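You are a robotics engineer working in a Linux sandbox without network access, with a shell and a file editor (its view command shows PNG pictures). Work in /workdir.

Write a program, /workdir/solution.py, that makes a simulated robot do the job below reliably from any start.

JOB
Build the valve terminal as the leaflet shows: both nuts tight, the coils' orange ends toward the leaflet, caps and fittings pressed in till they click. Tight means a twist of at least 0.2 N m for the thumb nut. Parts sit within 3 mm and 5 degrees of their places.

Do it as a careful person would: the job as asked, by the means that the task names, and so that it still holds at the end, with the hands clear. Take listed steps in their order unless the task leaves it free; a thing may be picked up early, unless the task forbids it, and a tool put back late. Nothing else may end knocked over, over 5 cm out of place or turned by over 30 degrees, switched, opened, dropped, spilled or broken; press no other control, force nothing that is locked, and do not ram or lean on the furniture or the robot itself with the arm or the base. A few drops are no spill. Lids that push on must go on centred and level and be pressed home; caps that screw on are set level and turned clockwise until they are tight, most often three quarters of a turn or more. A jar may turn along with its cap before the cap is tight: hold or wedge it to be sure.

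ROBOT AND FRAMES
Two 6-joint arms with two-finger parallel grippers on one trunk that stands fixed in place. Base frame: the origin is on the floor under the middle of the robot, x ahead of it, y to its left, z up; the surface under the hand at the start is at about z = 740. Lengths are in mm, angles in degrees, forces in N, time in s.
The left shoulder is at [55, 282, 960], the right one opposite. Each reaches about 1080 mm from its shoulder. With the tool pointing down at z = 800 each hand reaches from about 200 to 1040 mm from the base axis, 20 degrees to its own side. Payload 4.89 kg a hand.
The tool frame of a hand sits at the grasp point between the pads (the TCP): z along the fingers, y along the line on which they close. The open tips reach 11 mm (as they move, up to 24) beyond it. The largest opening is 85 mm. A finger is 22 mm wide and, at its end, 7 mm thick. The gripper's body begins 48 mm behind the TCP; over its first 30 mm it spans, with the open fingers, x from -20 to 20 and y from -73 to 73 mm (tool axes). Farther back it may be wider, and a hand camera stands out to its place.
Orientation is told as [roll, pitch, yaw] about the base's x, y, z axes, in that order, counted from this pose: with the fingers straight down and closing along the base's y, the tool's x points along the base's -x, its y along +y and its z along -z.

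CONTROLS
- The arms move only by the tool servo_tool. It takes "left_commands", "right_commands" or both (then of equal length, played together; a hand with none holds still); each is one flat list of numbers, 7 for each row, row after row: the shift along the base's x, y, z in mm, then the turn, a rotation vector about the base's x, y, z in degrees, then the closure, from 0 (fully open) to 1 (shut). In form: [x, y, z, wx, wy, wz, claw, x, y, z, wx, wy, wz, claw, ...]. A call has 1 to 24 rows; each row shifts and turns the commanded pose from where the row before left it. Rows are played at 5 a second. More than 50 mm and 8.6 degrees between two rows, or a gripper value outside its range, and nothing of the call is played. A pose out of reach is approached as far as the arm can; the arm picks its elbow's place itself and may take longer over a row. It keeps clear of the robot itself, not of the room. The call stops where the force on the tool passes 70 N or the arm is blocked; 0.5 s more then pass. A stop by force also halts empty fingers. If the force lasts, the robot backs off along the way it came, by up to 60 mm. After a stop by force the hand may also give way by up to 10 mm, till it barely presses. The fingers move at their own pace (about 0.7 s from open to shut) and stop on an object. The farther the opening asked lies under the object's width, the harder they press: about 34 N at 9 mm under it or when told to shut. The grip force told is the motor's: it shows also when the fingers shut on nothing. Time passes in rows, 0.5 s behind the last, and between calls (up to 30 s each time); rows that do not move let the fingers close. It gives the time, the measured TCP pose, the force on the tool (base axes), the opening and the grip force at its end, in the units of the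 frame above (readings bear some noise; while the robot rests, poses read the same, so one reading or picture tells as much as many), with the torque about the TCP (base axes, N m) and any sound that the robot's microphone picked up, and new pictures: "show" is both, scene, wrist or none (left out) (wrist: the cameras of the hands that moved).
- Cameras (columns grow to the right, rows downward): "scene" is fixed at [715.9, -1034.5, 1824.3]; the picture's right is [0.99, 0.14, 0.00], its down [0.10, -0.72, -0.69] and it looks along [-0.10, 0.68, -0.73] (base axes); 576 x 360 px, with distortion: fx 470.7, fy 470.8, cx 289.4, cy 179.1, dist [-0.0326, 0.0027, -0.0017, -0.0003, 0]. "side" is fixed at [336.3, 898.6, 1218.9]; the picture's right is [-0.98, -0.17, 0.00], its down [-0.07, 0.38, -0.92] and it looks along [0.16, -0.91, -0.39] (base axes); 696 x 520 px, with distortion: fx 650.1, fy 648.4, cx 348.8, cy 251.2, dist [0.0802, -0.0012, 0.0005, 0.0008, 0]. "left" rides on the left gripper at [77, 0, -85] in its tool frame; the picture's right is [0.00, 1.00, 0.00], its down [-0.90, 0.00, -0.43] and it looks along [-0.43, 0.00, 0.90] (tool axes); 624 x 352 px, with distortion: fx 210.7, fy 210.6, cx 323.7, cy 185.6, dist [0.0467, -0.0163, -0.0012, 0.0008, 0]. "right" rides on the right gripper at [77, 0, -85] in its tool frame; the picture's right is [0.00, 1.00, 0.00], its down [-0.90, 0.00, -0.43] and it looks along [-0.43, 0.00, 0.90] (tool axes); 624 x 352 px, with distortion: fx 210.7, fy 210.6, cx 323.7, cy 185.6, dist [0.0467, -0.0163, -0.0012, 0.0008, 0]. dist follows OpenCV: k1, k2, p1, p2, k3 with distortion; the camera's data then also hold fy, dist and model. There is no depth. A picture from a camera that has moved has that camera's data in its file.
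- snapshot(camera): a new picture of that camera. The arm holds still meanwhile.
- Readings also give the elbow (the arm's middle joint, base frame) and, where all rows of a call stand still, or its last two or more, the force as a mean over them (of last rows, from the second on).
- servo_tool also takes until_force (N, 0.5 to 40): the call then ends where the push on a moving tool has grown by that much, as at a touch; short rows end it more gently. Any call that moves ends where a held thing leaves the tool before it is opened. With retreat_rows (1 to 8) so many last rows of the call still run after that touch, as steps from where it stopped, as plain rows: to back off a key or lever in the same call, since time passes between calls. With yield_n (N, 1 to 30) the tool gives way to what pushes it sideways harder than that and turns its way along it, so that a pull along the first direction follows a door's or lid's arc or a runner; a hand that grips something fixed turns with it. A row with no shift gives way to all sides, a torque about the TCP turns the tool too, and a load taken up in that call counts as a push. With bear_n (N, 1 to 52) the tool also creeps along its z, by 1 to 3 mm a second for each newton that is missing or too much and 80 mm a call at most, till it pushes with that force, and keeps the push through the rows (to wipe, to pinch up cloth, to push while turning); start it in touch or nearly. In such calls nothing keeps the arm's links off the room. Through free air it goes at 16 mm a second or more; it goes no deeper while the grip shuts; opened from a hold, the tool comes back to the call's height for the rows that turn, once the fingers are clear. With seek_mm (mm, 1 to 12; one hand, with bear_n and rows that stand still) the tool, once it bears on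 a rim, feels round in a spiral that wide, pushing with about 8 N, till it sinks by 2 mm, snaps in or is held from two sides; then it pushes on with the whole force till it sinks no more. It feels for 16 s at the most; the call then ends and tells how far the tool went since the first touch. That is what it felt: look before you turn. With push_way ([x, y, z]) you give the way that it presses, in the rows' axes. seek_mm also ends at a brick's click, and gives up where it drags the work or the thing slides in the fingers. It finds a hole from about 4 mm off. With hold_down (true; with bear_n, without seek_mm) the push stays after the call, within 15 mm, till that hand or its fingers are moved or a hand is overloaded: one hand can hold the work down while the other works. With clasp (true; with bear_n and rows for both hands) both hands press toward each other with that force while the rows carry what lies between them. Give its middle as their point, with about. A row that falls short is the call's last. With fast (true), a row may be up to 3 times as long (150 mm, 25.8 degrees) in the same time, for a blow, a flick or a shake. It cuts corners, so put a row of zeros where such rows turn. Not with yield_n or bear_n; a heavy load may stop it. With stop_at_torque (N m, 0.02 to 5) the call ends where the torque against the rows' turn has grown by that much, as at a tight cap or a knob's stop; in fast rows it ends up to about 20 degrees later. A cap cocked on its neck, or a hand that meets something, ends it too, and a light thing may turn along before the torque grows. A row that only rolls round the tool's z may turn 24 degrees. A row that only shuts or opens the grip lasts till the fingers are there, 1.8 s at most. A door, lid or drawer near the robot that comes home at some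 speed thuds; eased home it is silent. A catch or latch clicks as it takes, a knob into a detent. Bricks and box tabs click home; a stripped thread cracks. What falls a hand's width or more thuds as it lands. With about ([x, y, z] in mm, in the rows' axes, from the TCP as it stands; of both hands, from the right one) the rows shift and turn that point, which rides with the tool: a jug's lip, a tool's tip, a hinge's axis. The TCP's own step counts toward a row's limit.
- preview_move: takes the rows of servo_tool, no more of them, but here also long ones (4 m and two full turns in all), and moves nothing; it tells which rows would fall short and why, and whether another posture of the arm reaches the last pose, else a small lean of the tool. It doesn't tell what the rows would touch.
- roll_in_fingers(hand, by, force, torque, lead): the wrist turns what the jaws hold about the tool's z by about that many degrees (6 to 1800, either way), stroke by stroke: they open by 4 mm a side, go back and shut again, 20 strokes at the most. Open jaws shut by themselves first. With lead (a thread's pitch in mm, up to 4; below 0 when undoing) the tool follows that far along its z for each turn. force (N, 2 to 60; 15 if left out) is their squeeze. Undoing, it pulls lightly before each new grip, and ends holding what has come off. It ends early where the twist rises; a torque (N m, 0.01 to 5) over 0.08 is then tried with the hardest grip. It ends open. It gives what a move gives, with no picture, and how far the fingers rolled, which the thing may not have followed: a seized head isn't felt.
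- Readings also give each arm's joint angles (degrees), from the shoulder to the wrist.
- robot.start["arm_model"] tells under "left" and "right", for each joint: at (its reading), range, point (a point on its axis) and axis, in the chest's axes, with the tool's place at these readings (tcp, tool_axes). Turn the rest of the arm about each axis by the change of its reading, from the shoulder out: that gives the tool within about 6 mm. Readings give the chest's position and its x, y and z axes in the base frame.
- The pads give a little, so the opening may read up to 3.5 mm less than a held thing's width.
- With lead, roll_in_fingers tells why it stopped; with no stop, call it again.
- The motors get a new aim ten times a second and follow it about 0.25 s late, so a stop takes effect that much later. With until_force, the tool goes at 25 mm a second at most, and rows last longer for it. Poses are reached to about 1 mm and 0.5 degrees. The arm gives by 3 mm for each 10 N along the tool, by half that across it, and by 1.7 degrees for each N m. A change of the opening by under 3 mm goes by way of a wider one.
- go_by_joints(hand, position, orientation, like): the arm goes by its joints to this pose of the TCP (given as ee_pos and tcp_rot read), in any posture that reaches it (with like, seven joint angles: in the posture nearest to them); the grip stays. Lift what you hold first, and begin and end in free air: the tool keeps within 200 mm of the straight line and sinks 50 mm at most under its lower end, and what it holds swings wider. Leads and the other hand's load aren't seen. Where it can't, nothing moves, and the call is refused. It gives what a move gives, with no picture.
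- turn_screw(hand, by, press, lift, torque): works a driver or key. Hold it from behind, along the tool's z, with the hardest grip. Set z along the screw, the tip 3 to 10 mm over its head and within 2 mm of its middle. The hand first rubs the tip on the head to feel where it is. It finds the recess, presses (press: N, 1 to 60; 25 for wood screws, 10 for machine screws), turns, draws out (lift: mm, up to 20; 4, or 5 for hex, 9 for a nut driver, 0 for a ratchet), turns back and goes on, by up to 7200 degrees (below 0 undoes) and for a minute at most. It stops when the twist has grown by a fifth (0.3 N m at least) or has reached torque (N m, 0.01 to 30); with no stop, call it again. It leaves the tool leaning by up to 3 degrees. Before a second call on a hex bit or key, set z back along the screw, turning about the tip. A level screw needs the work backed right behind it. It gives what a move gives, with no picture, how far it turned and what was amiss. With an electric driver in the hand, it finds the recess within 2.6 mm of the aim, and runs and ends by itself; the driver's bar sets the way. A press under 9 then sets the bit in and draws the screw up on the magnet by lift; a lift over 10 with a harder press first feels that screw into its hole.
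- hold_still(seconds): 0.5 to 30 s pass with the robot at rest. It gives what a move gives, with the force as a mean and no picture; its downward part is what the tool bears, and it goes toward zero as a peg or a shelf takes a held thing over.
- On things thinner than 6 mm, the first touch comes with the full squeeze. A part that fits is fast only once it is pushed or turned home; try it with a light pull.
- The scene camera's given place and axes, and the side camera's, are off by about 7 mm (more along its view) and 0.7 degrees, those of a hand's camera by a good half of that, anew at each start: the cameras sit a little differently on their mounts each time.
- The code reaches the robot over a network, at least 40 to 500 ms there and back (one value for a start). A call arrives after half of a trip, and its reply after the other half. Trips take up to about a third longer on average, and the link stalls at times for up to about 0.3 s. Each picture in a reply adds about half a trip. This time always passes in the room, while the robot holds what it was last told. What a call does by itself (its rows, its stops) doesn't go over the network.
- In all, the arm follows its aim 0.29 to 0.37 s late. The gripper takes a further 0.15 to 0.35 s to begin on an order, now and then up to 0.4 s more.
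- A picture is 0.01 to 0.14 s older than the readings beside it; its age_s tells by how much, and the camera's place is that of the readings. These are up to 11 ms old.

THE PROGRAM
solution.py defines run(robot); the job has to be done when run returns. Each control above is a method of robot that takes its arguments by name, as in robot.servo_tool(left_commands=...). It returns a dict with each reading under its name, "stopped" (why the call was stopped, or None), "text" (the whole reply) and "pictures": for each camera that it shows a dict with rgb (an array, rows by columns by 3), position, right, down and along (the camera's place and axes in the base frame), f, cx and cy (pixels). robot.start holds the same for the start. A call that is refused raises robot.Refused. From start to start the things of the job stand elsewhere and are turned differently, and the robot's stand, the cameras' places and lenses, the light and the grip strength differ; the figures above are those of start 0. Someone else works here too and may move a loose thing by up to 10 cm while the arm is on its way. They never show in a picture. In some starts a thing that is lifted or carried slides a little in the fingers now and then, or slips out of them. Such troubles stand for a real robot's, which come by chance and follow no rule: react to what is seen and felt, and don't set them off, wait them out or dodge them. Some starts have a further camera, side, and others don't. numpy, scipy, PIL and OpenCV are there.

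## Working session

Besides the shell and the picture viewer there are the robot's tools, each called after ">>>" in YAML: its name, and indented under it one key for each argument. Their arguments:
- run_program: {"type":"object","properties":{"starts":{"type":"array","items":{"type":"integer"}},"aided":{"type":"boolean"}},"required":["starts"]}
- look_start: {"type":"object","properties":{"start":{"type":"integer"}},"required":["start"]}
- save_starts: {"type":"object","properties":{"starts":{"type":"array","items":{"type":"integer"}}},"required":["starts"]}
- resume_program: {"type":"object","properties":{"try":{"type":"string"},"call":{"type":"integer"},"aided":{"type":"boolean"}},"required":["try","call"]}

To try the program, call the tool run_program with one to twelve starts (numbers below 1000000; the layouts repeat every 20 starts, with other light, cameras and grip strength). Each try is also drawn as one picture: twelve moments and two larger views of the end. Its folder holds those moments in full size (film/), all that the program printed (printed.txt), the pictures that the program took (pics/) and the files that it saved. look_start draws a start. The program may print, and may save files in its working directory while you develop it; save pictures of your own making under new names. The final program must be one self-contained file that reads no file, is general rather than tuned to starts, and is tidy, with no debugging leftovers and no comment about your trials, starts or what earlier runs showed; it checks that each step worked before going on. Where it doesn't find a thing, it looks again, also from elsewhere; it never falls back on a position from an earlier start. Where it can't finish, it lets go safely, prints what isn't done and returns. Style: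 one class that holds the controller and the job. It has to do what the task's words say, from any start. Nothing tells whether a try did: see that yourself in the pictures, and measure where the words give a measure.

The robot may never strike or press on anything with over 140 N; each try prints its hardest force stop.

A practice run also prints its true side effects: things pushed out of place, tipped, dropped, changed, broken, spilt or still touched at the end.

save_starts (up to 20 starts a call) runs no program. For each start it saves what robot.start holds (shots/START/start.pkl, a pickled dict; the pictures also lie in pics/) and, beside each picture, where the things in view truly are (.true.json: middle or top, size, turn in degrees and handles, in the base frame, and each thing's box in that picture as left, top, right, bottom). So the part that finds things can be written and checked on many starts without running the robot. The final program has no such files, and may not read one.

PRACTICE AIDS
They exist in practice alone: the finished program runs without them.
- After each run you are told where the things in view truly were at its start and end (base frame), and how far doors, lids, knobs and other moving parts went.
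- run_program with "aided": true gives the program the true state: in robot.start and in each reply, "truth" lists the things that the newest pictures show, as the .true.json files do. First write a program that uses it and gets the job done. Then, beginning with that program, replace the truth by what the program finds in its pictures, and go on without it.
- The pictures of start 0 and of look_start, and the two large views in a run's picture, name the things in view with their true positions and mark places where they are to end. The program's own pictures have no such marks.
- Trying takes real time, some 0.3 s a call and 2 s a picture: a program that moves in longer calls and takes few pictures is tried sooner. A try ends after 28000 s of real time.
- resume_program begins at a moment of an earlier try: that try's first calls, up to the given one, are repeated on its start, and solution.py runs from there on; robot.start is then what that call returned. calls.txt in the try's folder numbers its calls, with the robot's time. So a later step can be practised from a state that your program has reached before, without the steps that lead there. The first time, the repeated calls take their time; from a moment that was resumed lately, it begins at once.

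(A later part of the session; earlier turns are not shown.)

>>> run_program:
  starts: [11,19,24,25,40,41,42,46,49,52,53,57]
  aided: true

```text
start 11: the program ran to its end; ended at 3204 s after 717 calls; force stops 2, the hardest at 70 N; side effects: none; picture: runs/021_start11/film.png
truly, at the start (base frame, mm): blue solenoid valve middle [711.0, 448.0, 772.0], turned -92.0 degrees; solenoid coil middle [664.0, -296.0, 757.0], turned 100.0 degrees; white solenoid valve middle [661.0, 320.0, 776.0], turned 94.0 degrees; solenoid coil middle [486.0, -71.0, 753.0], turned -25.0 degrees; white solenoid valve middle [859.0, 375.0, 772.0], turned 85.0 degrees; solenoid coil middle [730.0, -180.0, 753.0], turned 101.0 degrees; blue solenoid valve middle [784.0, 249.0, 776.0], turned -90.0 degrees; solenoid coil middle [482.0, -293.0, 753.0], turned 81.0 degrees; clamp bar middle [739.0, -10.0, 745.0], turned -90.0 degrees; red coil cap middle [957.0, 280.0, 747.0], turned -82.0 degrees; red coil cap middle [471.0, 2.0, 747.0], turned -13.0 degrees; red coil cap middle [931.0, 325.0, 747.0], turned -69.0 degrees; red coil cap middle [708.0, 49.0, 747.0], turned 88.0 degrees; thumb nut middle [864.0, -32.0, 752.0], turned -177.0 degrees; thumb nut middle [831.0, 146.0, 751.0], turned 131.0 degrees; exhaust silencer middle [891.0, -311.0, 765.0], turned -4.0 degrees
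truly, at the end (base frame, mm): blue solenoid valve middle [641.0, 65.0, 796.0], turned -90.0 degrees; solenoid coil middle [664.0, -296.0, 757.0], turned 100.0 degrees; white solenoid valve middle [641.0, 15.0, 796.0], turned -90.0 degrees; solenoid coil middle [486.0, -71.0, 753.0], turned -25.0 degrees; white solenoid valve middle [641.0, -35.0, 796.0], turned -91.0 degrees; solenoid coil middle [716.0, -187.0, 753.0], turned 92.0 degrees; blue solenoid valve middle [641.0, -85.0, 796.0], turned -92.0 degrees; solenoid coil middle [482.0, -293.0, 753.0], turned 81.0 degrees; clamp bar middle [635.0, -10.0, 797.0], turned -90.0 degrees; red coil cap middle [957.0, 280.0, 747.0], turned -82.0 degrees; red coil cap middle [471.0, 2.0, 747.0], turned -13.0 degrees; red coil cap middle [931.0, 325.0, 747.0], turned -69.0 degrees; red coil cap middle [705.0, 48.0, 747.0], turned 90.0 degrees; thumb nut middle [829.0, -114.0, 765.0], turned 177.0 degrees; thumb nut middle [635.0, 106.0, 810.0], turned 91.0 degrees; exhaust silencer middle [891.0, -311.0, 765.0], turned -4.0 degrees
Trouble: the nut slipped out of the fingers.
Trouble: the nut slipped out of the fingers.
Trouble: the nut slipped out of the fingers.
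Trouble: a move was stopped: stopped in row 6 (right hand): the held thing left the tool; the commanded pose is now the measured one.
Trouble: the nut slipped out of the fingers.
Trouble: no nut is to be seen.
Trouble: no nut is to be seen.
Trouble: the nut is not where it was.
Trouble: no nut is to be seen.
Giving up: no nut is to be seen.
Not done: nut, coil, coil, coil, coil, cap, cap, cap, cap, silencer, silencer, gauge, green fitting.

start 19: the program ran to its end; ended at 1843 s after 582 calls; force stops 0; side effects: none; picture: runs/021_start19/film.png
truly, at the start (base frame, mm): blue solenoid valve middle [662.0, 331.0, 772.0], turned 88.0 degrees; solenoid coil middle [453.0, -209.0, 753.0], turned 66.0 degrees; white solenoid valve middle [629.0, 159.0, 776.0], turned -91.0 degrees; solenoid coil middle [429.0, -456.0, 753.0], turned 30.0 degrees; white solenoid valve middle [656.0, 229.0, 776.0], turned -70.0 degrees; solenoid coil middle [677.0, -429.0, 757.0], turned -104.0 degrees; blue solenoid valve middle [806.0, 324.0, 772.0], turned 54.0 degrees; solenoid coil middle [493.0, -398.0, 753.0], turned -103.0 degrees; clamp bar middle [676.0, -119.0, 745.0], turned -88.0 degrees; red coil cap middle [493.0, 53.0, 747.0], turned 22.0 degrees; red coil cap middle [650.0, -303.0, 747.0], turned 123.0 degrees; red coil cap middle [457.0, -107.0, 747.0], turned -51.0 degrees; red coil cap middle [773.0, -44.0, 751.0], turned -156.0 degrees; thumb nut middle [797.0, -303.0, 749.0], turned 120.0 degrees; thumb nut middle [779.0, -183.0, 751.0], turned -152.0 degrees; exhaust silencer middle [866.0, -402.0, 765.0], turned -40.0 degrees
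truly, at the end (base frame, mm): blue solenoid valve middle [592.0, -185.0, 796.0], turned -89.0 degrees; solenoid coil middle [630.0, -135.0, 805.0], turned -91.0 degrees; white solenoid valve middle [592.0, -85.0, 796.0], turned -91.0 degrees; solenoid coil middle [630.0, -185.0, 805.0], turned -89.0 degrees; white solenoid valve middle [592.0, -135.0, 796.0], turned -90.0 degrees; solenoid coil middle [630.0, -86.0, 805.0], turned -91.0 degrees; blue solenoid valve middle [592.0, -35.0, 796.0], turned -90.0 degrees; solenoid coil middle [630.0, -35.0, 805.0], turned -90.0 degrees; clamp bar middle [586.0, -110.0, 797.0], turned -90.0 degrees; red coil cap middle [624.0, -86.0, 825.0], turned -30.0 degrees; red coil cap middle [624.0, -185.0, 825.0], turned -136.0 degrees; red coil cap middle [624.0, -35.0, 825.0], turned -51.0 degrees; red coil cap middle [624.0, -136.0, 825.0], turned -155.0 degrees; thumb nut middle [585.0, -226.0, 810.0], turned 152.0 degrees; thumb nut middle [586.0, 6.0, 810.0], turned -154.0 degrees; exhaust silencer middle [622.0, 46.0, 775.0], turned -8.0 degrees
The valve terminal is built.

start 24: the program ran to its end; ended at 1559 s after 522 calls; force stops 0; side effects: none; picture: runs/021_start24/film.png
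truly, at the start (base frame, mm): blue solenoid valve middle [444.0, -83.0, 772.0], turned -16.0 degrees; solenoid coil middle [411.0, -343.0, 753.0], turned 33.0 degrees; white solenoid valve middle [602.0, 306.0, 772.0], turned 180.0 degrees; solenoid coil middle [851.0, -470.0, 753.0], turned -94.0 degrees; white solenoid valve middle [838.0, 257.0, 772.0], turned 72.0 degrees; solenoid coil middle [353.0, -488.0, 753.0], turned 177.0 degrees; blue solenoid valve middle [421.0, 60.0, 772.0], turned -163.0 degrees; solenoid coil middle [397.0, -251.0, 753.0], turned 115.0 degrees; clamp bar middle [613.0, -244.0, 745.0], turned -91.0 degrees; red coil cap middle [816.0, 76.0, 747.0], turned -111.0 degrees; red coil cap middle [732.0, -168.0, 751.0], turned -51.0 degrees; red coil cap middle [716.0, -64.0, 751.0], turned 24.0 degrees; red coil cap middle [677.0, -212.0, 747.0], turned 162.0 degrees; thumb nut middle [718.0, -258.0, 751.0], turned 84.0 degrees; thumb nut middle [740.0, -121.0, 751.0], turned -27.0 degrees; exhaust silencer middle [793.0, -421.0, 765.0], turned -61.0 degrees
truly, at the end (base frame, mm): blue solenoid valve middle [542.0, -84.0, 796.0], turned -90.0 degrees; solenoid coil middle [581.0, -135.0, 805.0], turned -91.0 degrees; white solenoid valve middle [543.0, -135.0, 796.0], turned -90.0 degrees; solenoid coil middle [580.0, -85.0, 805.0], turned -90.0 degrees; white solenoid valve middle [542.0, -185.0, 796.0], turned -89.0 degrees; solenoid coil middle [580.0, -235.0, 805.0], turned -90.0 degrees; blue solenoid valve middle [542.0, -235.0, 796.0], turned -90.0 degrees; solenoid coil middle [580.0, -184.0, 805.0], turned -90.0 degrees; clamp bar middle [535.0, -159.0, 797.0], turned -90.0 degrees; red coil cap middle [574.0, -184.0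, 825.0], turned -53.0 degrees; red coil cap middle [574.0, -84.0, 825.0], turned -53.0 degrees; red coil cap middle [575.0, -135.0, 825.0], turned 33.0 degrees; red coil cap middle [574.0, -235.0, 825.0], turned 165.0 degrees; thumb nut middle [536.0, -44.0, 810.0], turned 101.0 degrees; thumb nut middle [536.0, -276.0, 810.0], turned -63.0 degrees; exhaust silencer middle [524.0, -4.0, 775.0], turned 43.0 degrees
The valve terminal is built.

start 25: the program ran to its end; ended at 1257 s after 400 calls; force stops 0; side effects: none; picture: runs/021_start25/film.png
truly, at the start (base frame, mm): blue solenoid valve middle [861.0, 383.0, 772.0], turned 155.0 degrees; solenoid coil middle [666.0, -460.0, 753.0], turned -58.0 degrees; white solenoid valve middle [682.0, 212.0, 776.0], turned -90.0 degrees; solenoid coil middle [748.0, -306.0, 757.0], turned 123.0 degrees; white solenoid valve middle [674.0, 394.0, 772.0], turned 25.0 degrees; solenoid coil middle [546.0, -428.0, 753.0], turned 158.0 degrees; blue solenoid valve middle [503.0, 49.0, 772.0], turned 25.0 degrees; solenoid coil middle [935.0, -302.0, 753.0], turned 131.0 degrees; clamp bar middle [739.0, -60.0, 745.0], turned -90.0 degrees; red coil cap middle [707.0, 13.0, 747.0], turned -164.0 degrees; red coil cap middle [814.0, 10.0, 751.0], turned 165.0 degrees; red coil cap middle [531.0, -92.0, 747.0], turned -130.0 degrees; red coil cap middle [808.0, -194.0, 751.0], turned -99.0 degrees; thumb nut middle [819.0, 89.0, 751.0], turned 71.0 degrees; thumb nut middle [716.0, -229.0, 747.0], turned 162.0 degrees; exhaust silencer middle [585.0, -201.0, 765.0], turned 51.0 degrees
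truly, at the end (base frame, mm): blue solenoid valve middle [642.0, -135.0, 796.0], turned -90.0 degrees; solenoid coil middle [680.0, 15.0, 805.0], turned -90.0 degrees; white solenoid valve middle [642.0, -35.0, 796.0], turned -90.0 degrees; solenoid coil middle [680.0, -86.0, 805.0], turned -90.0 degrees; white solenoid valve middle [642.0, -85.0, 796.0], turned -90.0 degrees; solenoid coil middle [680.0, -35.0, 805.0], turned -90.0 degrees; blue solenoid valve middle [642.0, 15.0, 796.0], turned -90.0 degrees; solenoid coil middle [680.0, -135.0, 805.0], turned -90.0 degrees; clamp bar middle [636.0, -61.0, 797.0], turned -90.0 degrees; red coil cap middle [674.0, -135.0, 825.0], turned -133.0 degrees; red coil cap middle [674.0, -86.0, 825.0], turned 169.0 degrees; red coil cap middle [674.0, 15.0, 825.0], turned -74.0 degrees; red coil cap middle [674.0, -35.0, 825.0], turned -82.0 degrees; thumb nut middle [635.0, -176.0, 810.0], turned 20.0 degrees; thumb nut middle [635.0, 56.0, 810.0], turned 169.0 degrees; exhaust silencer middle [672.0, 96.0, 775.0], turned 78.0 degrees
The valve terminal is built.

start 40: the program ran to its end; ended at 3164 s after 630 calls; force stops 1, the hardest at 84 N; side effects: none; picture: runs/021_start40/film.png
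truly, at the start (base frame, mm): blue solenoid valve middle [582.0, 278.0, 776.0], turned -90.0 degrees; solenoid coil middle [579.0, -382.0, 757.0], turned -171.0 degrees; white solenoid valve middle [382.0, 173.0, 772.0], turned 15.0 degrees; solenoid coil middle [538.0, -471.0, 753.0], turned 66.0 degrees; white solenoid valve middle [700.0, 246.0, 776.0], turned 103.0 degrees; solenoid coil middle [384.0, -253.0, 753.0], turned 72.0 degrees; blue solenoid valve middle [521.0, 390.0, 772.0], turned 39.0 degrees; solenoid coil middle [446.0, -486.0, 753.0], turned -146.0 degrees; clamp bar middle [619.0, -81.0, 745.0], turned -84.0 degrees; red coil cap middle [633.0, 92.0, 747.0], turned -11.0 degrees; red coil cap middle [633.0, 138.0, 747.0], turned 161.0 degrees; red coil cap middle [428.0, -189.0, 747.0], turned -126.0 degrees; red coil cap middle [433.0, -35.0, 747.0], turned -33.0 degrees; thumb nut middle [636.0, -249.0, 747.0], turned -180.0 degrees; thumb nut middle [728.0, -226.0, 751.0], turned -147.0 degrees; exhaust silencer middle [786.0, -371.0, 765.0], turned -48.0 degrees
truly, at the end (base frame, mm): blue solenoid valve middle [542.0, 15.0, 796.0], turned -90.0 degrees; solenoid coil middle [579.0, -382.0, 757.0], turned -171.0 degrees; white solenoid valve middle [281.0, -131.0, 753.0], turned 43.0 degrees; solenoid coil middle [538.0, -471.0, 753.0], turned 66.0 degrees; white solenoid valve middle [542.0, -35.0, 796.0], turned -90.0 degrees; solenoid coil middle [384.0, -253.0, 753.0], turned 72.0 degrees; blue solenoid valve middle [521.0, 390.0, 772.0], turned 39.0 degrees; solenoid coil middle [446.0, -486.0, 753.0], turned -146.0 degrees; clamp bar middle [619.0, -81.0, 745.0], turned -84.0 degrees; red coil cap middle [633.0, 92.0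, 747.0], turned -11.0 degrees; red coil cap middle [601.0, 141.0, 747.0], turned 162.0 degrees; red coil cap middle [428.0, -189.0, 747.0], turned -126.0 degrees; red coil cap middle [433.0, -35.0, 747.0], turned -33.0 degrees; thumb nut middle [636.0, -249.0, 747.0], turned -180.0 degrees; thumb nut middle [312.0, -183.0, 747.0], turned 6.0 degrees; exhaust silencer middle [786.0, -371.0, 765.0], turned -48.0 degrees
Trouble: the white valve is not where it was.
DEV STOP

start 41: the program ran to its end; ended at 3225 s after 906 calls; force stops 0; side effects: none; picture: runs/021_start41/film.png
truly, at the start (base frame, mm): blue solenoid valve middle [707.0, 421.0, 772.0], turned 33.0 degrees; solenoid coil middle [446.0, -252.0, 753.0], turned 0.0 degrees; white solenoid valve middle [628.0, 243.0, 776.0], turned -61.0 degrees; solenoid coil middle [564.0, -391.0, 757.0], turned 66.0 degrees; white solenoid valve middle [490.0, 389.0, 772.0], turned 100.0 degrees; solenoid coil middle [629.0, -464.0, 753.0], turned -51.0 degrees; blue solenoid valve middle [840.0, 279.0, 772.0], turned -174.0 degrees; solenoid coil middle [846.0, -340.0, 753.0], turned -4.0 degrees; clamp bar middle [640.0, -64.0, 745.0], turned -88.0 degrees; red coil cap middle [391.0, -28.0, 747.0], turned 90.0 degrees; red coil cap middle [655.0, 105.0, 747.0], turned -3.0 degrees; red coil cap middle [458.0, -117.0, 747.0], turned -152.0 degrees; red coil cap middle [794.0, -303.0, 747.0], turned -94.0 degrees; thumb nut middle [734.0, -55.0, 751.0], turned 126.0 degrees; thumb nut middle [456.0, 38.0, 747.0], turned 138.0 degrees; exhaust silencer middle [708.0, -264.0, 751.0], turned 126.0 degrees
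truly, at the end (base frame, mm): blue solenoid valve middle [542.0, -134.0, 796.0], turned -90.0 degrees; solenoid coil middle [580.0, -84.0, 805.0], turned -90.0 degrees; white solenoid valve middle [542.0, -84.0, 796.0], turned -90.0 degrees; solenoid coil middle [580.0, -135.0, 805.0], turned -90.0 degrees; white solenoid valve middle [542.0, -34.0, 796.0], turned -90.0 degrees; solenoid coil middle [581.0, 15.0, 805.0], turned -90.0 degrees; blue solenoid valve middle [542.0, 15.0, 796.0], turned -90.0 degrees; solenoid coil middle [580.0, -34.0, 805.0], turned -90.0 degrees; clamp bar middle [535.0, -59.0, 797.0], turned -90.0 degrees; red coil cap middle [574.0, 15.0, 825.0], turned 79.0 degrees; red coil cap middle [322.0, -236.0, 749.0], turned -89.0 degrees; red coil cap middle [574.0, -34.0, 825.0], turned -123.0 degrees; red coil cap middle [574.0, -84.0, 825.0], turned -76.0 degrees; thumb nut middle [536.0, -176.0, 810.0], turned 64.0 degrees; thumb nut middle [535.0, 56.0, 810.0], turned 115.0 degrees; exhaust silencer middle [708.0, -264.0, 751.0], turned 125.0 degrees
Trouble: the coil slipped out of the fingers.
Trouble: a pose is out of reach.
Trouble: a pose is out of reach.
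Trouble: a pose is out of reach.
Trouble: a pose is out of reach.
Trouble: a pose is out of reach.
Trouble: a pose is out of reach.
Trouble: a pose is out of reach.
Trouble: a pose is out of reach.
Trouble: a pose is out of reach.
Giving up: a pose is out of reach.
Not done: cap, silencer, silencer, gauge, green fitting.

start 42: the program ran to its end; ended at 2178 s after 673 calls; force stops 0; side effects: none; picture: runs/021_start42/film.png
truly, at the start (base frame, mm): blue solenoid valve middle [689.0, 324.0, 772.0], turned 83.0 degrees; solenoid coil middle [624.0, -365.0, 755.0], turned 24.0 degrees; white solenoid valve middle [717.0, 32.0, 772.0], turned -126.0 degrees; solenoid coil middle [518.0, -507.0, 753.0], turned 54.0 degrees; white solenoid valve middle [798.0, 178.0, 776.0], turned -90.0 degrees; solenoid coil middle [421.0, -317.0, 753.0], turned 79.0 degrees; blue solenoid valve middle [689.0, 110.0, 776.0], turned -88.0 degrees; solenoid coil middle [538.0, -605.0, 753.0], turned -82.0 degrees; clamp bar middle [712.0, -194.0, 745.0], turned 90.0 degrees; red coil cap middle [927.0, 99.0, 747.0], turned -132.0 degrees; red coil cap middle [846.0, -23.0, 751.0], turned -73.0 degrees; red coil cap middle [547.0, -58.0, 747.0], turned 96.0 degrees; red coil cap middle [554.0, -322.0, 747.0], turned -135.0 degrees; thumb nut middle [956.0, -441.0, 747.0], turned -157.0 degrees; thumb nut middle [839.0, -189.0, 751.0], turned -93.0 degrees; exhaust silencer middle [697.0, -357.0, 765.0], turned -38.0 degrees
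truly, at the end (base frame, mm): blue solenoid valve middle [642.0, -235.0, 796.0], turned -92.0 degrees; solenoid coil middle [680.0, -236.0, 805.0], turned -87.0 degrees; white solenoid valve middle [642.0, -135.0, 796.0], turned -90.0 degrees; solenoid coil middle [680.0, -184.0, 805.0], turned -90.0 degrees; white solenoid valve middle [642.0, -185.0, 796.0], turned -89.0 degrees; solenoid coil middle [680.0, -135.0, 805.0], turned -90.0 degrees; blue solenoid valve middle [642.0, -85.0, 796.0], turned -89.0 degrees; solenoid coil middle [681.0, -84.0, 805.0], turned -90.0 degrees; clamp bar middle [635.0, -161.0, 797.0], turned 90.0 degrees; red coil cap middle [674.0, -185.0, 825.0], turned -155.0 degrees; red coil cap middle [391.0, -196.0, 749.0], turned 83.0 degrees; red coil cap middle [674.0, -135.0, 825.0], turned 151.0 degrees; red coil cap middle [674.0, -84.0, 825.0], turned -127.0 degrees; thumb nut middle [635.0, -44.0, 810.0], turned -179.0 degrees; thumb nut middle [636.0, -276.0, 810.0], turned 52.0 degrees; exhaust silencer middle [424.0, 100.0, 748.0], turned 151.0 degrees
Trouble: the coil could not be taken.
Trouble: the cap does not go onto its seat.
Trouble: a pose is out of reach.
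Trouble: a pose is out of reach.
Trouble: a pose is out of reach.
Trouble: a pose is out of reach.
Trouble: a pose is out of reach.
Trouble: a pose is out of reach.
Trouble: a pose is out of reach.
Trouble: a pose is out of reach.
Giving up: a pose is out of reach.
Not done: cap, silencer, silencer, gauge, green fitting.

start 46: the program ran to its end; ended at 3934 s after 1093 calls; force stops 0; side effects: none; picture: runs/021_start46/film.png
truly, at the start (base frame, mm): blue solenoid valve middle [929.0, 257.0, 772.0], turned 110.0 degrees; solenoid coil middle [433.0, -355.0, 753.0], turned -102.0 degrees; white solenoid valve middle [497.0, 304.0, 776.0], turned -123.0 degrees; solenoid coil middle [631.0, -266.0, 753.0], turned -149.0 degrees; white solenoid valve middle [631.0, 296.0, 776.0], turned -123.0 degrees; solenoid coil middle [500.0, -444.0, 753.0], turned -130.0 degrees; blue solenoid valve middle [595.0, 240.0, 776.0], turned -123.0 degrees; solenoid coil middle [588.0, -333.0, 757.0], turned -40.0 degrees; clamp bar middle [684.0, -22.0, 745.0], turned -90.0 degrees; red coil cap middle [731.0, 116.0, 751.0], turned 52.0 degrees; red coil cap middle [523.0, -147.0, 747.0], turned 165.0 degrees; red coil cap middle [733.0, 70.0, 751.0], turned 52.0 degrees; red coil cap middle [408.0, -152.0, 747.0], turned -50.0 degrees; thumb nut middle [675.0, -216.0, 747.0], turned 91.0 degrees; thumb nut middle [738.0, -256.0, 747.0], turned 79.0 degrees; exhaust silencer middle [944.0, -331.0, 765.0], turned 134.0 degrees
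truly, at the end (base frame, mm): blue solenoid valve middle [592.0, -135.0, 796.0], turned -91.0 degrees; solenoid coil middle [631.0, -85.0, 805.0], turned -90.0 degrees; white solenoid valve middle [592.0, -35.0, 796.0], turned -90.0 degrees; solenoid coil middle [631.0, -136.0, 805.0], turned -91.0 degrees; white solenoid valve middle [592.0, -85.0, 796.0], turned -90.0 degrees; solenoid coil middle [630.0, 14.0, 805.0], turned -90.0 degrees; blue solenoid valve middle [592.0, 15.0, 796.0], turned -91.0 degrees; solenoid coil middle [630.0, -35.0, 805.0], turned -90.0 degrees; clamp bar middle [586.0, -60.0, 797.0], turned -90.0 degrees; red coil cap middle [624.0, -86.0, 825.0], turned -17.0 degrees; red coil cap middle [624.0, -136.0, 825.0], turned -155.0 degrees; red coil cap middle [624.0, -35.0, 825.0], turned -27.0 degrees; red coil cap middle [624.0, 15.0, 825.0], turned 38.0 degrees; thumb nut middle [585.0, 56.0, 810.0], turned 107.0 degrees; thumb nut middle [586.0, -176.0, 810.0], turned 4.0 degrees; exhaust silencer middle [574.0, 96.0, 775.0], turned 19.0 degrees
Trouble: the bar could not be reached: the fingers met something.
Trouble: the nut is not where it was.
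Trouble: the nut could not be reached: the fingers met something.
Trouble: the coil slipped out of the fingers.
Trouble: a pose is out of reach.
Trouble: a pose is out of reach.
Trouble: a pose is out of reach.
Trouble: a pose is out of reach.
Trouble: a pose is out of reach.
Trouble: a pose is out of reach.
Trouble: a pose is out of reach.
Trouble: a pose is out of reach.
Trouble: a pose is out of reach.
Giving up: a pose is out of reach.
Not done: green fitting.

start 49: the program ran to its end; ended at 3110 s after 946 calls; force stops 0; side effects: none; picture: runs/021_start49/film.png
truly, at the start (base frame, mm): blue solenoid valve middle [976.0, 106.0, 772.0], turned -178.0 degrees; solenoid coil middle [568.0, -580.0, 753.0], turned 49.0 degrees; white solenoid valve middle [686.0, 167.0, 776.0], turned 141.0 degrees; solenoid coil middle [496.0, -133.0, 753.0], turned 177.0 degrees; white solenoid valve middle [734.0, 315.0, 772.0], turned -76.0 degrees; solenoid coil middle [677.0, -474.0, 757.0], turned 79.0 degrees; blue solenoid valve middle [832.0, 138.0, 776.0], turned -22.0 degrees; solenoid coil middle [733.0, -478.0, 757.0], turned -73.0 degrees; clamp bar middle [739.0, -117.0, 745.0], turned 93.0 degrees; red coil cap middle [561.0, -22.0, 747.0], turned -158.0 degrees; red coil cap middle [793.0, -100.0, 751.0], turned 21.0 degrees; red coil cap middle [557.0, -69.0, 747.0], turned 54.0 degrees; red coil cap middle [551.0, -150.0, 747.0], turned -131.0 degrees; thumb nut middle [933.0, -478.0, 747.0], turned -96.0 degrees; thumb nut middle [955.0, -583.0, 747.0], turned -180.0 degrees; exhaust silencer middle [761.0, -573.0, 765.0], turned -130.0 degrees
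truly, at the end (base frame, mm): blue solenoid valve middle [642.0, -235.0, 796.0], turned -90.0 degrees; solenoid coil middle [681.0, -134.0, 805.0], turned -90.0 degrees; white solenoid valve middle [641.0, -185.0, 796.0], turned -90.0 degrees; solenoid coil middle [680.0, -85.0, 805.0], turned -90.0 degrees; white solenoid valve middle [642.0, -135.0, 796.0], turned -89.0 degrees; solenoid coil middle [680.0, -186.0, 805.0], turned -90.0 degrees; blue solenoid valve middle [642.0, -85.0, 796.0], turned -90.0 degrees; solenoid coil middle [681.0, -234.0, 805.0], turned 91.0 degrees; clamp bar middle [635.0, -160.0, 797.0], turned 90.0 degrees; red coil cap middle [673.0, -186.0, 825.0], turned -113.0 degrees; red coil cap middle [674.0, -234.0, 825.0], turned -7.0 degrees; red coil cap middle [674.0, -135.0, 825.0], turned 113.0 degrees; red coil cap middle [674.0, -86.0, 825.0], turned -128.0 degrees; thumb nut middle [635.0, -276.0, 810.0], turned -99.0 degrees; thumb nut middle [636.0, -44.0, 810.0], turned -153.0 degrees; exhaust silencer middle [624.0, -4.0, 775.0], turned -152.0 degrees
Trouble: the bar slipped out of the fingers.
Trouble: the bar does not go onto its seat.
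Trouble: the nut is not on its seat.
Trouble: the coil slipped out of the fingers.
The valve terminal is built.

start 52: the program ran to its end; ended at 2796 s after 944 calls; force stops 0; side effects: none; picture: runs/021_start52/film.png
truly, at the start (base frame, mm): blue solenoid valve middle [544.0, 382.0, 772.0], turned -81.0 degrees; solenoid coil middle [408.0, -214.0, 753.0], turned 91.0 degrees; white solenoid valve middle [708.0, 222.0, 776.0], turned -98.0 degrees; solenoid coil middle [527.0, -36.0, 753.0], turned -99.0 degrees; white solenoid valve middle [905.0, 329.0, 772.0], turned -159.0 degrees; solenoid coil middle [908.0, -357.0, 753.0], turned 90.0 degrees; blue solenoid valve middle [643.0, 384.0, 772.0], turned 149.0 degrees; solenoid coil middle [492.0, -295.0, 753.0], turned 21.0 degrees; clamp bar middle [686.0, -93.0, 745.0], turned -88.0 degrees; red coil cap middle [742.0, -78.0, 751.0], turned 28.0 degrees; red coil cap middle [776.0, -163.0, 751.0], turned -78.0 degrees; red coil cap middle [502.0, 138.0, 747.0], turned -18.0 degrees; red coil cap middle [841.0, -310.0, 747.0], turned -178.0 degrees; thumb nut middle [661.0, 94.0, 747.0], turned -32.0 degrees; thumb nut middle [523.0, -124.0, 747.0], turned 107.0 degrees; exhaust silencer middle [525.0, -244.0, 748.0], turned 69.0 degrees
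truly, at the end (base frame, mm): blue solenoid valve middle [592.0, 16.0, 796.0], turned -90.0 degrees; solenoid coil middle [631.0, -84.0, 805.0], turned -90.0 degrees; white solenoid valve middle [592.0, -34.0, 796.0], turned -90.0 degrees; solenoid coil middle [630.0, 16.0, 805.0], turned -90.0 degrees; white solenoid valve middle [593.0, -85.0, 796.0], turned -89.0 degrees; solenoid coil middle [630.0, -135.0, 805.0], turned -90.0 degrees; blue solenoid valve middle [592.0, -135.0, 796.0], turned -90.0 degrees; solenoid coil middle [630.0, -34.0, 805.0], turned -90.0 degrees; clamp bar middle [585.0, -60.0, 797.0], turned -90.0 degrees; red coil cap middle [625.0, -84.0, 825.0], turned 42.0 degrees; red coil cap middle [624.0, -35.0, 825.0], turned -54.0 degrees; red coil cap middle [624.0, 16.0, 825.0], turned -83.0 degrees; red coil cap middle [624.0, -135.0, 825.0], turned 44.0 degrees; thumb nut middle [586.0, -176.0, 810.0], turned -37.0 degrees; thumb nut middle [585.0, 56.0, 810.0], turned 107.0 degrees; exhaust silencer middle [574.0, 96.0, 775.0], turned 117.0 degrees
Trouble: the green fitting is not on its seat.
Trouble: a move was stopped: stopped in row 2 (right hand): the held thing left the tool; the commanded pose is now the measured one.
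Trouble: a pose is out of reach.
Trouble: a pose is out of reach.
Trouble: a pose is out of reach.
Trouble: a pose is out of reach.
Trouble: a pose is out of reach.
Trouble: a pose is out of reach.
Trouble: a pose is out of reach.
Giving up: a pose is out of reach.
Not done: green fitting.

start 53: the program ran to its end; ended at 3100 s after 936 calls; force stops 0; side effects: none; picture: runs/021_start53/film.png
truly, at the start (base frame, mm): blue solenoid valve middle [692.0, 239.0, 776.0], turned -42.0 degrees; solenoid coil middle [543.0, -144.0, 753.0], turned 108.0 degrees; white solenoid valve middle [791.0, 388.0, 772.0], turned 3.0 degrees; solenoid coil middle [692.0, -467.0, 753.0], turned 78.0 degrees; white solenoid valve middle [964.0, 231.0, 772.0], turned 63.0 degrees; solenoid coil middle [482.0, -283.0, 753.0], turned -99.0 degrees; blue solenoid valve middle [623.0, 399.0, 772.0], turned -18.0 degrees; solenoid coil middle [554.0, -69.0, 753.0], turned 155.0 degrees; clamp bar middle [738.0, -65.0, 745.0], turned -89.0 degrees; red coil cap middle [895.0, 172.0, 747.0], turned -6.0 degrees; red coil cap middle [723.0, 138.0, 747.0], turned -12.0 degrees; red coil cap middle [729.0, -234.0, 747.0], turned -30.0 degrees; red coil cap middle [829.0, 68.0, 751.0], turned 26.0 degrees; thumb nut middle [495.0, -36.0, 747.0], turned 98.0 degrees; thumb nut middle [928.0, -355.0, 747.0], turned -133.0 degrees; exhaust silencer middle [707.0, -139.0, 765.0], turned -169.0 degrees
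truly, at the end (base frame, mm): blue solenoid valve middle [642.0, -135.0, 796.0], turned -90.0 degrees; solenoid coil middle [681.0, -35.0, 805.0], turned -89.0 degrees; white solenoid valve middle [643.0, -35.0, 796.0], turned -90.0 degrees; solenoid coil middle [680.0, -85.0, 805.0], turned -91.0 degrees; white solenoid valve middle [642.0, -85.0, 796.0], turned -91.0 degrees; solenoid coil middle [680.0, -134.0, 805.0], turned -87.0 degrees; blue solenoid valve middle [642.0, 15.0, 796.0], turned -90.0 degrees; solenoid coil middle [680.0, 16.0, 805.0], turned -89.0 degrees; clamp bar middle [636.0, -60.0, 797.0], turned -90.0 degrees; red coil cap middle [674.0, -86.0, 825.0], turned -15.0 degrees; red coil cap middle [675.0, -35.0, 825.0], turned 13.0 degrees; red coil cap middle [674.0, -135.0, 825.0], turned -116.0 degrees; red coil cap middle [674.0, 16.0, 825.0], turned -68.0 degrees; thumb nut middle [635.0, 56.0, 810.0], turned 75.0 degrees; thumb nut middle [635.0, -176.0, 810.0], turned -126.0 degrees; exhaust silencer middle [672.0, 96.0, 775.0], turned -127.0 degrees
Trouble: a pose is out of reach.
Trouble: a pose is out of reach.
Trouble: a pose is out of reach.
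Trouble: a pose is out of reach.
Trouble: a pose is out of reach.
Trouble: a pose is out of reach.
Trouble: a pose is out of reach.
Trouble: a pose is out of reach.
Trouble: a pose is out of reach.
Giving up: a pose is out of reach.
Not done: silencer, gauge, green fitting.

start 57: the program ran to its end; ended at 2223 s after 703 calls; force stops 0; side effects: none; picture: runs/021_start57/film.png
truly, at the start (base frame, mm): blue solenoid valve middle [728.0, 322.0, 772.0], turned 111.0 degrees; solenoid coil middle [408.0, -378.0, 753.0], turned -17.0 degrees; white solenoid valve middle [458.0, -11.0, 772.0], turned -121.0 degrees; solenoid coil middle [500.0, -254.0, 753.0], turned -18.0 degrees; white solenoid valve middle [589.0, 192.0, 776.0], turned -46.0 degrees; solenoid coil middle [664.0, -473.0, 757.0], turned -91.0 degrees; blue solenoid valve middle [706.0, 150.0, 776.0], turned -94.0 degrees; solenoid coil middle [487.0, -92.0, 753.0], turned -11.0 degrees; clamp bar middle [675.0, -89.0, 745.0], turned -87.0 degrees; red coil cap middle [511.0, 307.0, 747.0], turned -142.0 degrees; red coil cap middle [834.0, 139.0, 747.0], turned -156.0 degrees; red coil cap middle [537.0, 4.0, 747.0], turned 150.0 degrees; red coil cap middle [688.0, -267.0, 747.0], turned 153.0 degrees; thumb nut middle [732.0, -83.0, 752.0], turned 166.0 degrees; thumb nut middle [788.0, -308.0, 747.0], turned 93.0 degrees; exhaust silencer middle [929.0, -380.0, 765.0], turned -170.0 degrees
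truly, at the end (base frame, mm): blue solenoid valve middle [592.0, -185.0, 796.0], turned -89.0 degrees; solenoid coil middle [631.0, -134.0, 805.0], turned -90.0 degrees; white solenoid valve middle [592.0, -85.0, 796.0], turned -91.0 degrees; solenoid coil middle [631.0, -34.0, 805.0], turned -91.0 degrees; white solenoid valve middle [592.0, -135.0, 796.0], turned -90.0 degrees; solenoid coil middle [631.0, -185.0, 805.0], turned -89.0 degrees; blue solenoid valve middle [592.0, -34.0, 796.0], turned -90.0 degrees; solenoid coil middle [631.0, -85.0, 805.0], turned -89.0 degrees; clamp bar middle [585.0, -110.0, 797.0], turned -90.0 degrees; red coil cap middle [624.0, -185.0, 825.0], turned -136.0 degrees; red coil cap middle [624.0, -85.0, 825.0], turned 142.0 degrees; red coil cap middle [624.0, -135.0, 825.0], turned 44.0 degrees; red coil cap middle [624.0, -34.0, 825.0], turned 180.0 degrees; thumb nut middle [585.0, 6.0, 810.0], turned 155.0 degrees; thumb nut middle [586.0, -226.0, 810.0], turned 47.0 degrees; exhaust silencer middle [574.0, 46.0, 775.0], turned 73.0 degrees
The valve terminal is built.
```

```bash
cd /workdir
cat > dev/nt.sh <<'E'
# notes of a run: dev/nt.sh DIR FROM TO [width]
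awk -v a=$2 -v b=$3 '/^\[/{n=substr($1,2)+0; if(n>=a&&n<=b) print}' runs/$1/log.txt | sed -E 's/array//g; s/^\[([0-9]+) [0-9]+\]/\1/; s/ [a-z]{3} 0\.[0-9]+( |$)/ /g; s/ [a-z]{3} 0\.[0-9]+( |$)/ /g; s/ [a-z]{3} 0\.[0-9]+( |$)/ /g; s/\.,/,/g; s/ +/ /g' | cut -c1-${4:-150}
E
cat > dev/cl.sh <<'E'
# calls and notes: dev/cl.sh DIR FROM TO [width]
awk -v a=$2 -v b=$3 '{n=substr($1,2)+0; if(n>=a&&n<=b) print}' runs/$1/log.txt | sed -E "s/array//g; s/^\[([0-9]+) [0-9]+\]/\1/; s/\.,/,/g; s/ +/ /g; s/\{'show': 'wrist'\}/pic/; s/the force on the tool changed by as much as was asked.*/touch/; s/'until_force': /uf/" | cut -c1-${4:-170}
E
for s in 41 42 46 52 53; do n=$(grep -m1 "out of reach" runs/021_start$s/log.txt | sed -E 's/^\[([0-9]+).*/\1/'); echo "== $s $n"; sh dev/cl.sh 021_start$s $((n-6)) $((n+1)) 230; done
```

```text
== 41 594
 #588 1892s r servo 6 pic [325.3, -239.0, 889.7] [0.2, 0.2, -0.1] F [-0.4, 0.0, -0.9] w 0.1 
 #589 1897s r servo 15 pic [316.9, -233.7, 889.3] [0.0, -0.1, 100.2] F [0.2, -0.6, -0.6] w 0.1 
 #590 1903s r servo 24 [317.6, -244.6, 889.3] [-0.3, 0.0, -84.7] F [1.0, 0.2, 0.7] w 0.1 
 #591 1904s r servo 4 pic [317.7, -246.1, 889.2] [-0.3, 0.0, -100.0] F [-0.4, 0.4, -0.6] w 0.1 
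591 plan cap ('left', 21.4, ([ 305, -236, 767.]), ([ 0, -45, 0.]), ([-32, 32, 45.]), 34)
 #592 1909s r servo 14 [428.7, -561.3, 999.1] [0.0, 0.2, 0.1] F [0.0, 0.5, 0.7] w 0.1 
 #593 1914s l servo 21 pic [314.7, -180.8, 843.2] [0.1, -41.9, 0.1] F [-0.7, -0.3, 0.2] w 34.0 
 #594 1915s l servo 4 pic [315.0, -180.7, 842.9] [0.1, -41.9, 0.1] F [-0.2, -0.5, -0.7] w 34.0 
594 PRINT Trouble: a pose is out of reach.
 #595 1916s l servo 4 [314.9, -181.3, 882.2] [0.1, -41.8, 0.1] F [0.3, 0.7, 0.5] w 34.0 
== 42 643
 #637 2103s r servo 7 {uf4} [670.3, -238.0, 846.5] [0.3, -43.0, 44.9] F [1.2, 1.6, 0.4] w 18.5 ["stopped in row 5 (right hand): touch
637 lowered cap 8.9 
 #638 2120s r servo 4 {'bear_n': 16, 'push_way': [0, 0, -1], 'seek_mm': 4.0} [676.8, -231.7, 838.8] [-2.2, -47.5, 45.8] F [0.3, -1.1, 2.2] w 18.5 ['the right tool went since the first touch: [6.0, 6.1, -6.8]', 'stopped in row 4 (r
638 sought cap [9. 1.5] 
 #639 2122s r servo 4 [676.6, -231.7, 855.7] [-2.2, -47.5, 45.8] F [0.3, -1.0, 0.7] w 18.5 
639 PRINT Trouble: the cap does not go onto its seat.
 #640 2123s r servo 4 [677.7, -231.2, 894.5] [-2.2, -47.5, 45.8] F [0.1, 0.2, -0.3] w 18.5 
 #641 2127s r servo 13 pic [413.3, -190.8, 778.0] [0.2, -43.2, -0.1] F [-0.7, 0.0, -0.1] w 18.5 
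641 in hand cap 0.24 0.27 [-2.8 -0. -0.1] 9.6
 #642 2129s r servo 5 [411.8, -189.5, 790.4] [0.0, -51.9, 0.1] F [0.1, 0.0, 0.8] w 18.5 
 #643 2130s r servo 4 [410.9, -190.2, 791.1] [-0.1, -52.6, 0.1] F [-0.3, 0.3, -0.9] w 18.5 
643 PRINT Trouble: a pose is out of reach.
 #644 2132s r servo 4 [411.4, -190.1, 831.8] [-0.1, -52.6, 0.1] F [0.3, 0.2, -0.4] w 18.5 
== 46 60
 #54 189s r servo 2 [429.7, -370.0, 768.6] [-0.3, 45.3, -100.8] F [-0.5, 0.3, 0.1] w 52.6 
 #55 191s r servo 1 [429.7, -370.1, 768.6] [-0.3, 45.3, -100.8] F [-0.8, -0.5, 0.3] w 39.1 
55 gripped coil 39.1 38.1
55 ease [0. 0. 0.]
 #56 193s r servo 6 {uf20} [430.0, -370.1, 790.5] [-0.2, 45.2, -100.8] F [0.2, -1.2, -0.4] w 39.1 
 #57 196s r servo 24 [406.8, -243.0, 808.5] [35.6, 23.7, -54.1] F [0.1, -0.3, -0.5] w 39.1 
 #58 197s r servo 8 pic [406.0, -242.5, 808.1] [35.6, 23.7, -54.1] F [-0.4, -0.3, -0.3] w 39.1 
 #59 198s r servo 24 [406.0, -242.5, 808.1] [35.6, 23.7, -54.1] F [-0.1, 0.4, -0.7] w 39.1 
 #60 199s r servo 2 pic [405.9, -242.5, 808.1] [35.6, 23.7, -54.2] F [-1.0, -0.5, -2.0] w 39.1 
60 MISLAY trouble a pose is out of reach
 #61 201s r servo 4 [405.2, -241.3, 848.3] [35.2, 23.4, -53.9] F [0.8, -0.2, -1.0] w 39.1 
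== 52 924
 #918 2762s r servo 3 [354.0, -217.0, 773.4] [-0.1, -27.6, 0.2] F [0.0, -0.2, 0.3] w 24.3 
 #919 2763s r servo 5 pic [354.1, -217.0, 773.4] [-0.1, -27.6, 0.2] F [-0.7, -0.7, 0.0] w 24.3 
 #920 2765s r servo 7 pic [354.0, -216.9, 773.3] [-0.1, -27.6, 0.2] F [0.0, -0.1, 0.1] w 0.0 ['stopped in row 2 (right hand): the held thing left the tool; the commanded pose is now the measured one']
 #921 2767s r servo 4 [354.0, -217.1, 775.6] [-0.1, -27.6, 0.2] F [0.0, -0.7, 0.0] w 0.0 
921 PRINT Trouble: a move was stopped: stopped in row 2 (right hand): the held thing left the tool; the commanded pose is now the measured one.
 #922 2768s r servo 4 [354.1, -217.1, 775.6] [-0.1, -27.6, 0.2] F [0.7, 0.5, -0.6] w 0.0 
 #923 2769s r servo 7 pic [354.1, -217.1, 775.6] [-0.1, -27.6, 0.2] F [-1.4, -0.1, -0.7] w 0.0 
 #924 2770s r servo 7 pic [354.1, -217.1, 775.6] [-0.1, -27.6, 0.2] F [-0.2, -0.5, -0.2] w 0.0 
924 survey [597.82 -59.69 763.71] gre 0.59(345,-217,755 t92)
924 PRINT Trouble: a pose is out of reach.
 #925 2772s r servo 4 [354.1, -217.1, 775.6] [-0.1, -27.6, 0.2] F [-0.1, 0.1, 0.0] w 0.0 
== 53 665
 #659 1965s r servo 2 [674.4, 97.3, 828.1] [0.0, 0.2, 30.1] F [0.3, -0.2, -0.3] w 14.8 ['hardest press of base, trunk or arm so far: 61 N']
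 #660 1968s r servo 9 {uf4} [675.3, 97.9, 809.6] [0.1, 0.3, 30.0] F [-2.8, -1.7, -1.0] w 14.8 ['heard: snap', 'hardest press of base, trunk or arm so far: 61 N', "stopped in row 9 (right hand): touch
660 lowered silencer 0.6 heard: snap
 #661 1969s r servo 1 [676.2, 98.0, 810.6] [-0.2, -0.1, 30.1] F [-0.2, -0.4, -0.2] w 21.7 ['hardest press of base, trunk or arm so far: 61 N']
 #662 1971s r servo 3 [675.2, 97.3, 830.8] [-0.2, -0.1, 30.1] F [0.7, 0.7, -0.3] w 21.7 ['hardest press of base, trunk or arm so far: 61 N']
 #663 1973s r servo 5 pic [674.9, 97.4, 869.6] [-0.2, -0.1, 30.1] F [-0.3, -0.8, 0.1] w 21.7 ['hardest press of base, trunk or arm so far: 61 N']
663 inspect silencer [ 0.72 1.09 -0.23]
663 plan silencer ('right', 12.9, ([388, 211, 766.]), ([-25, -38, 147.]), ([-23, -39, -30.]), 31)
 #664 1979s r servo 23 pic [409.4, 202.7, 835.2] [-8.1, 40.8, 134.2] F [0.0, 0.2, -0.3] w 30.3 ['hardest press of base, trunk or arm so far: 61 N']
 #665 1980s r servo 4 pic [409.5, 202.6, 835.3] [-8.1, 40.7, 134.1] F [0.4, 0.1, 0.4] w 30.3 ['hardest press of base, trunk or arm so far: 61 N']
665 PRINT Trouble: a pose is out of reach.
 #666 1982s r servo 4 [407.4, 203.4, 875.4] [-8.1, 40.7, 134.1] F [0.4, 1.1, 0.4] w 30.3 ['hardest press of base, trunk or arm so far: 61 N']
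```

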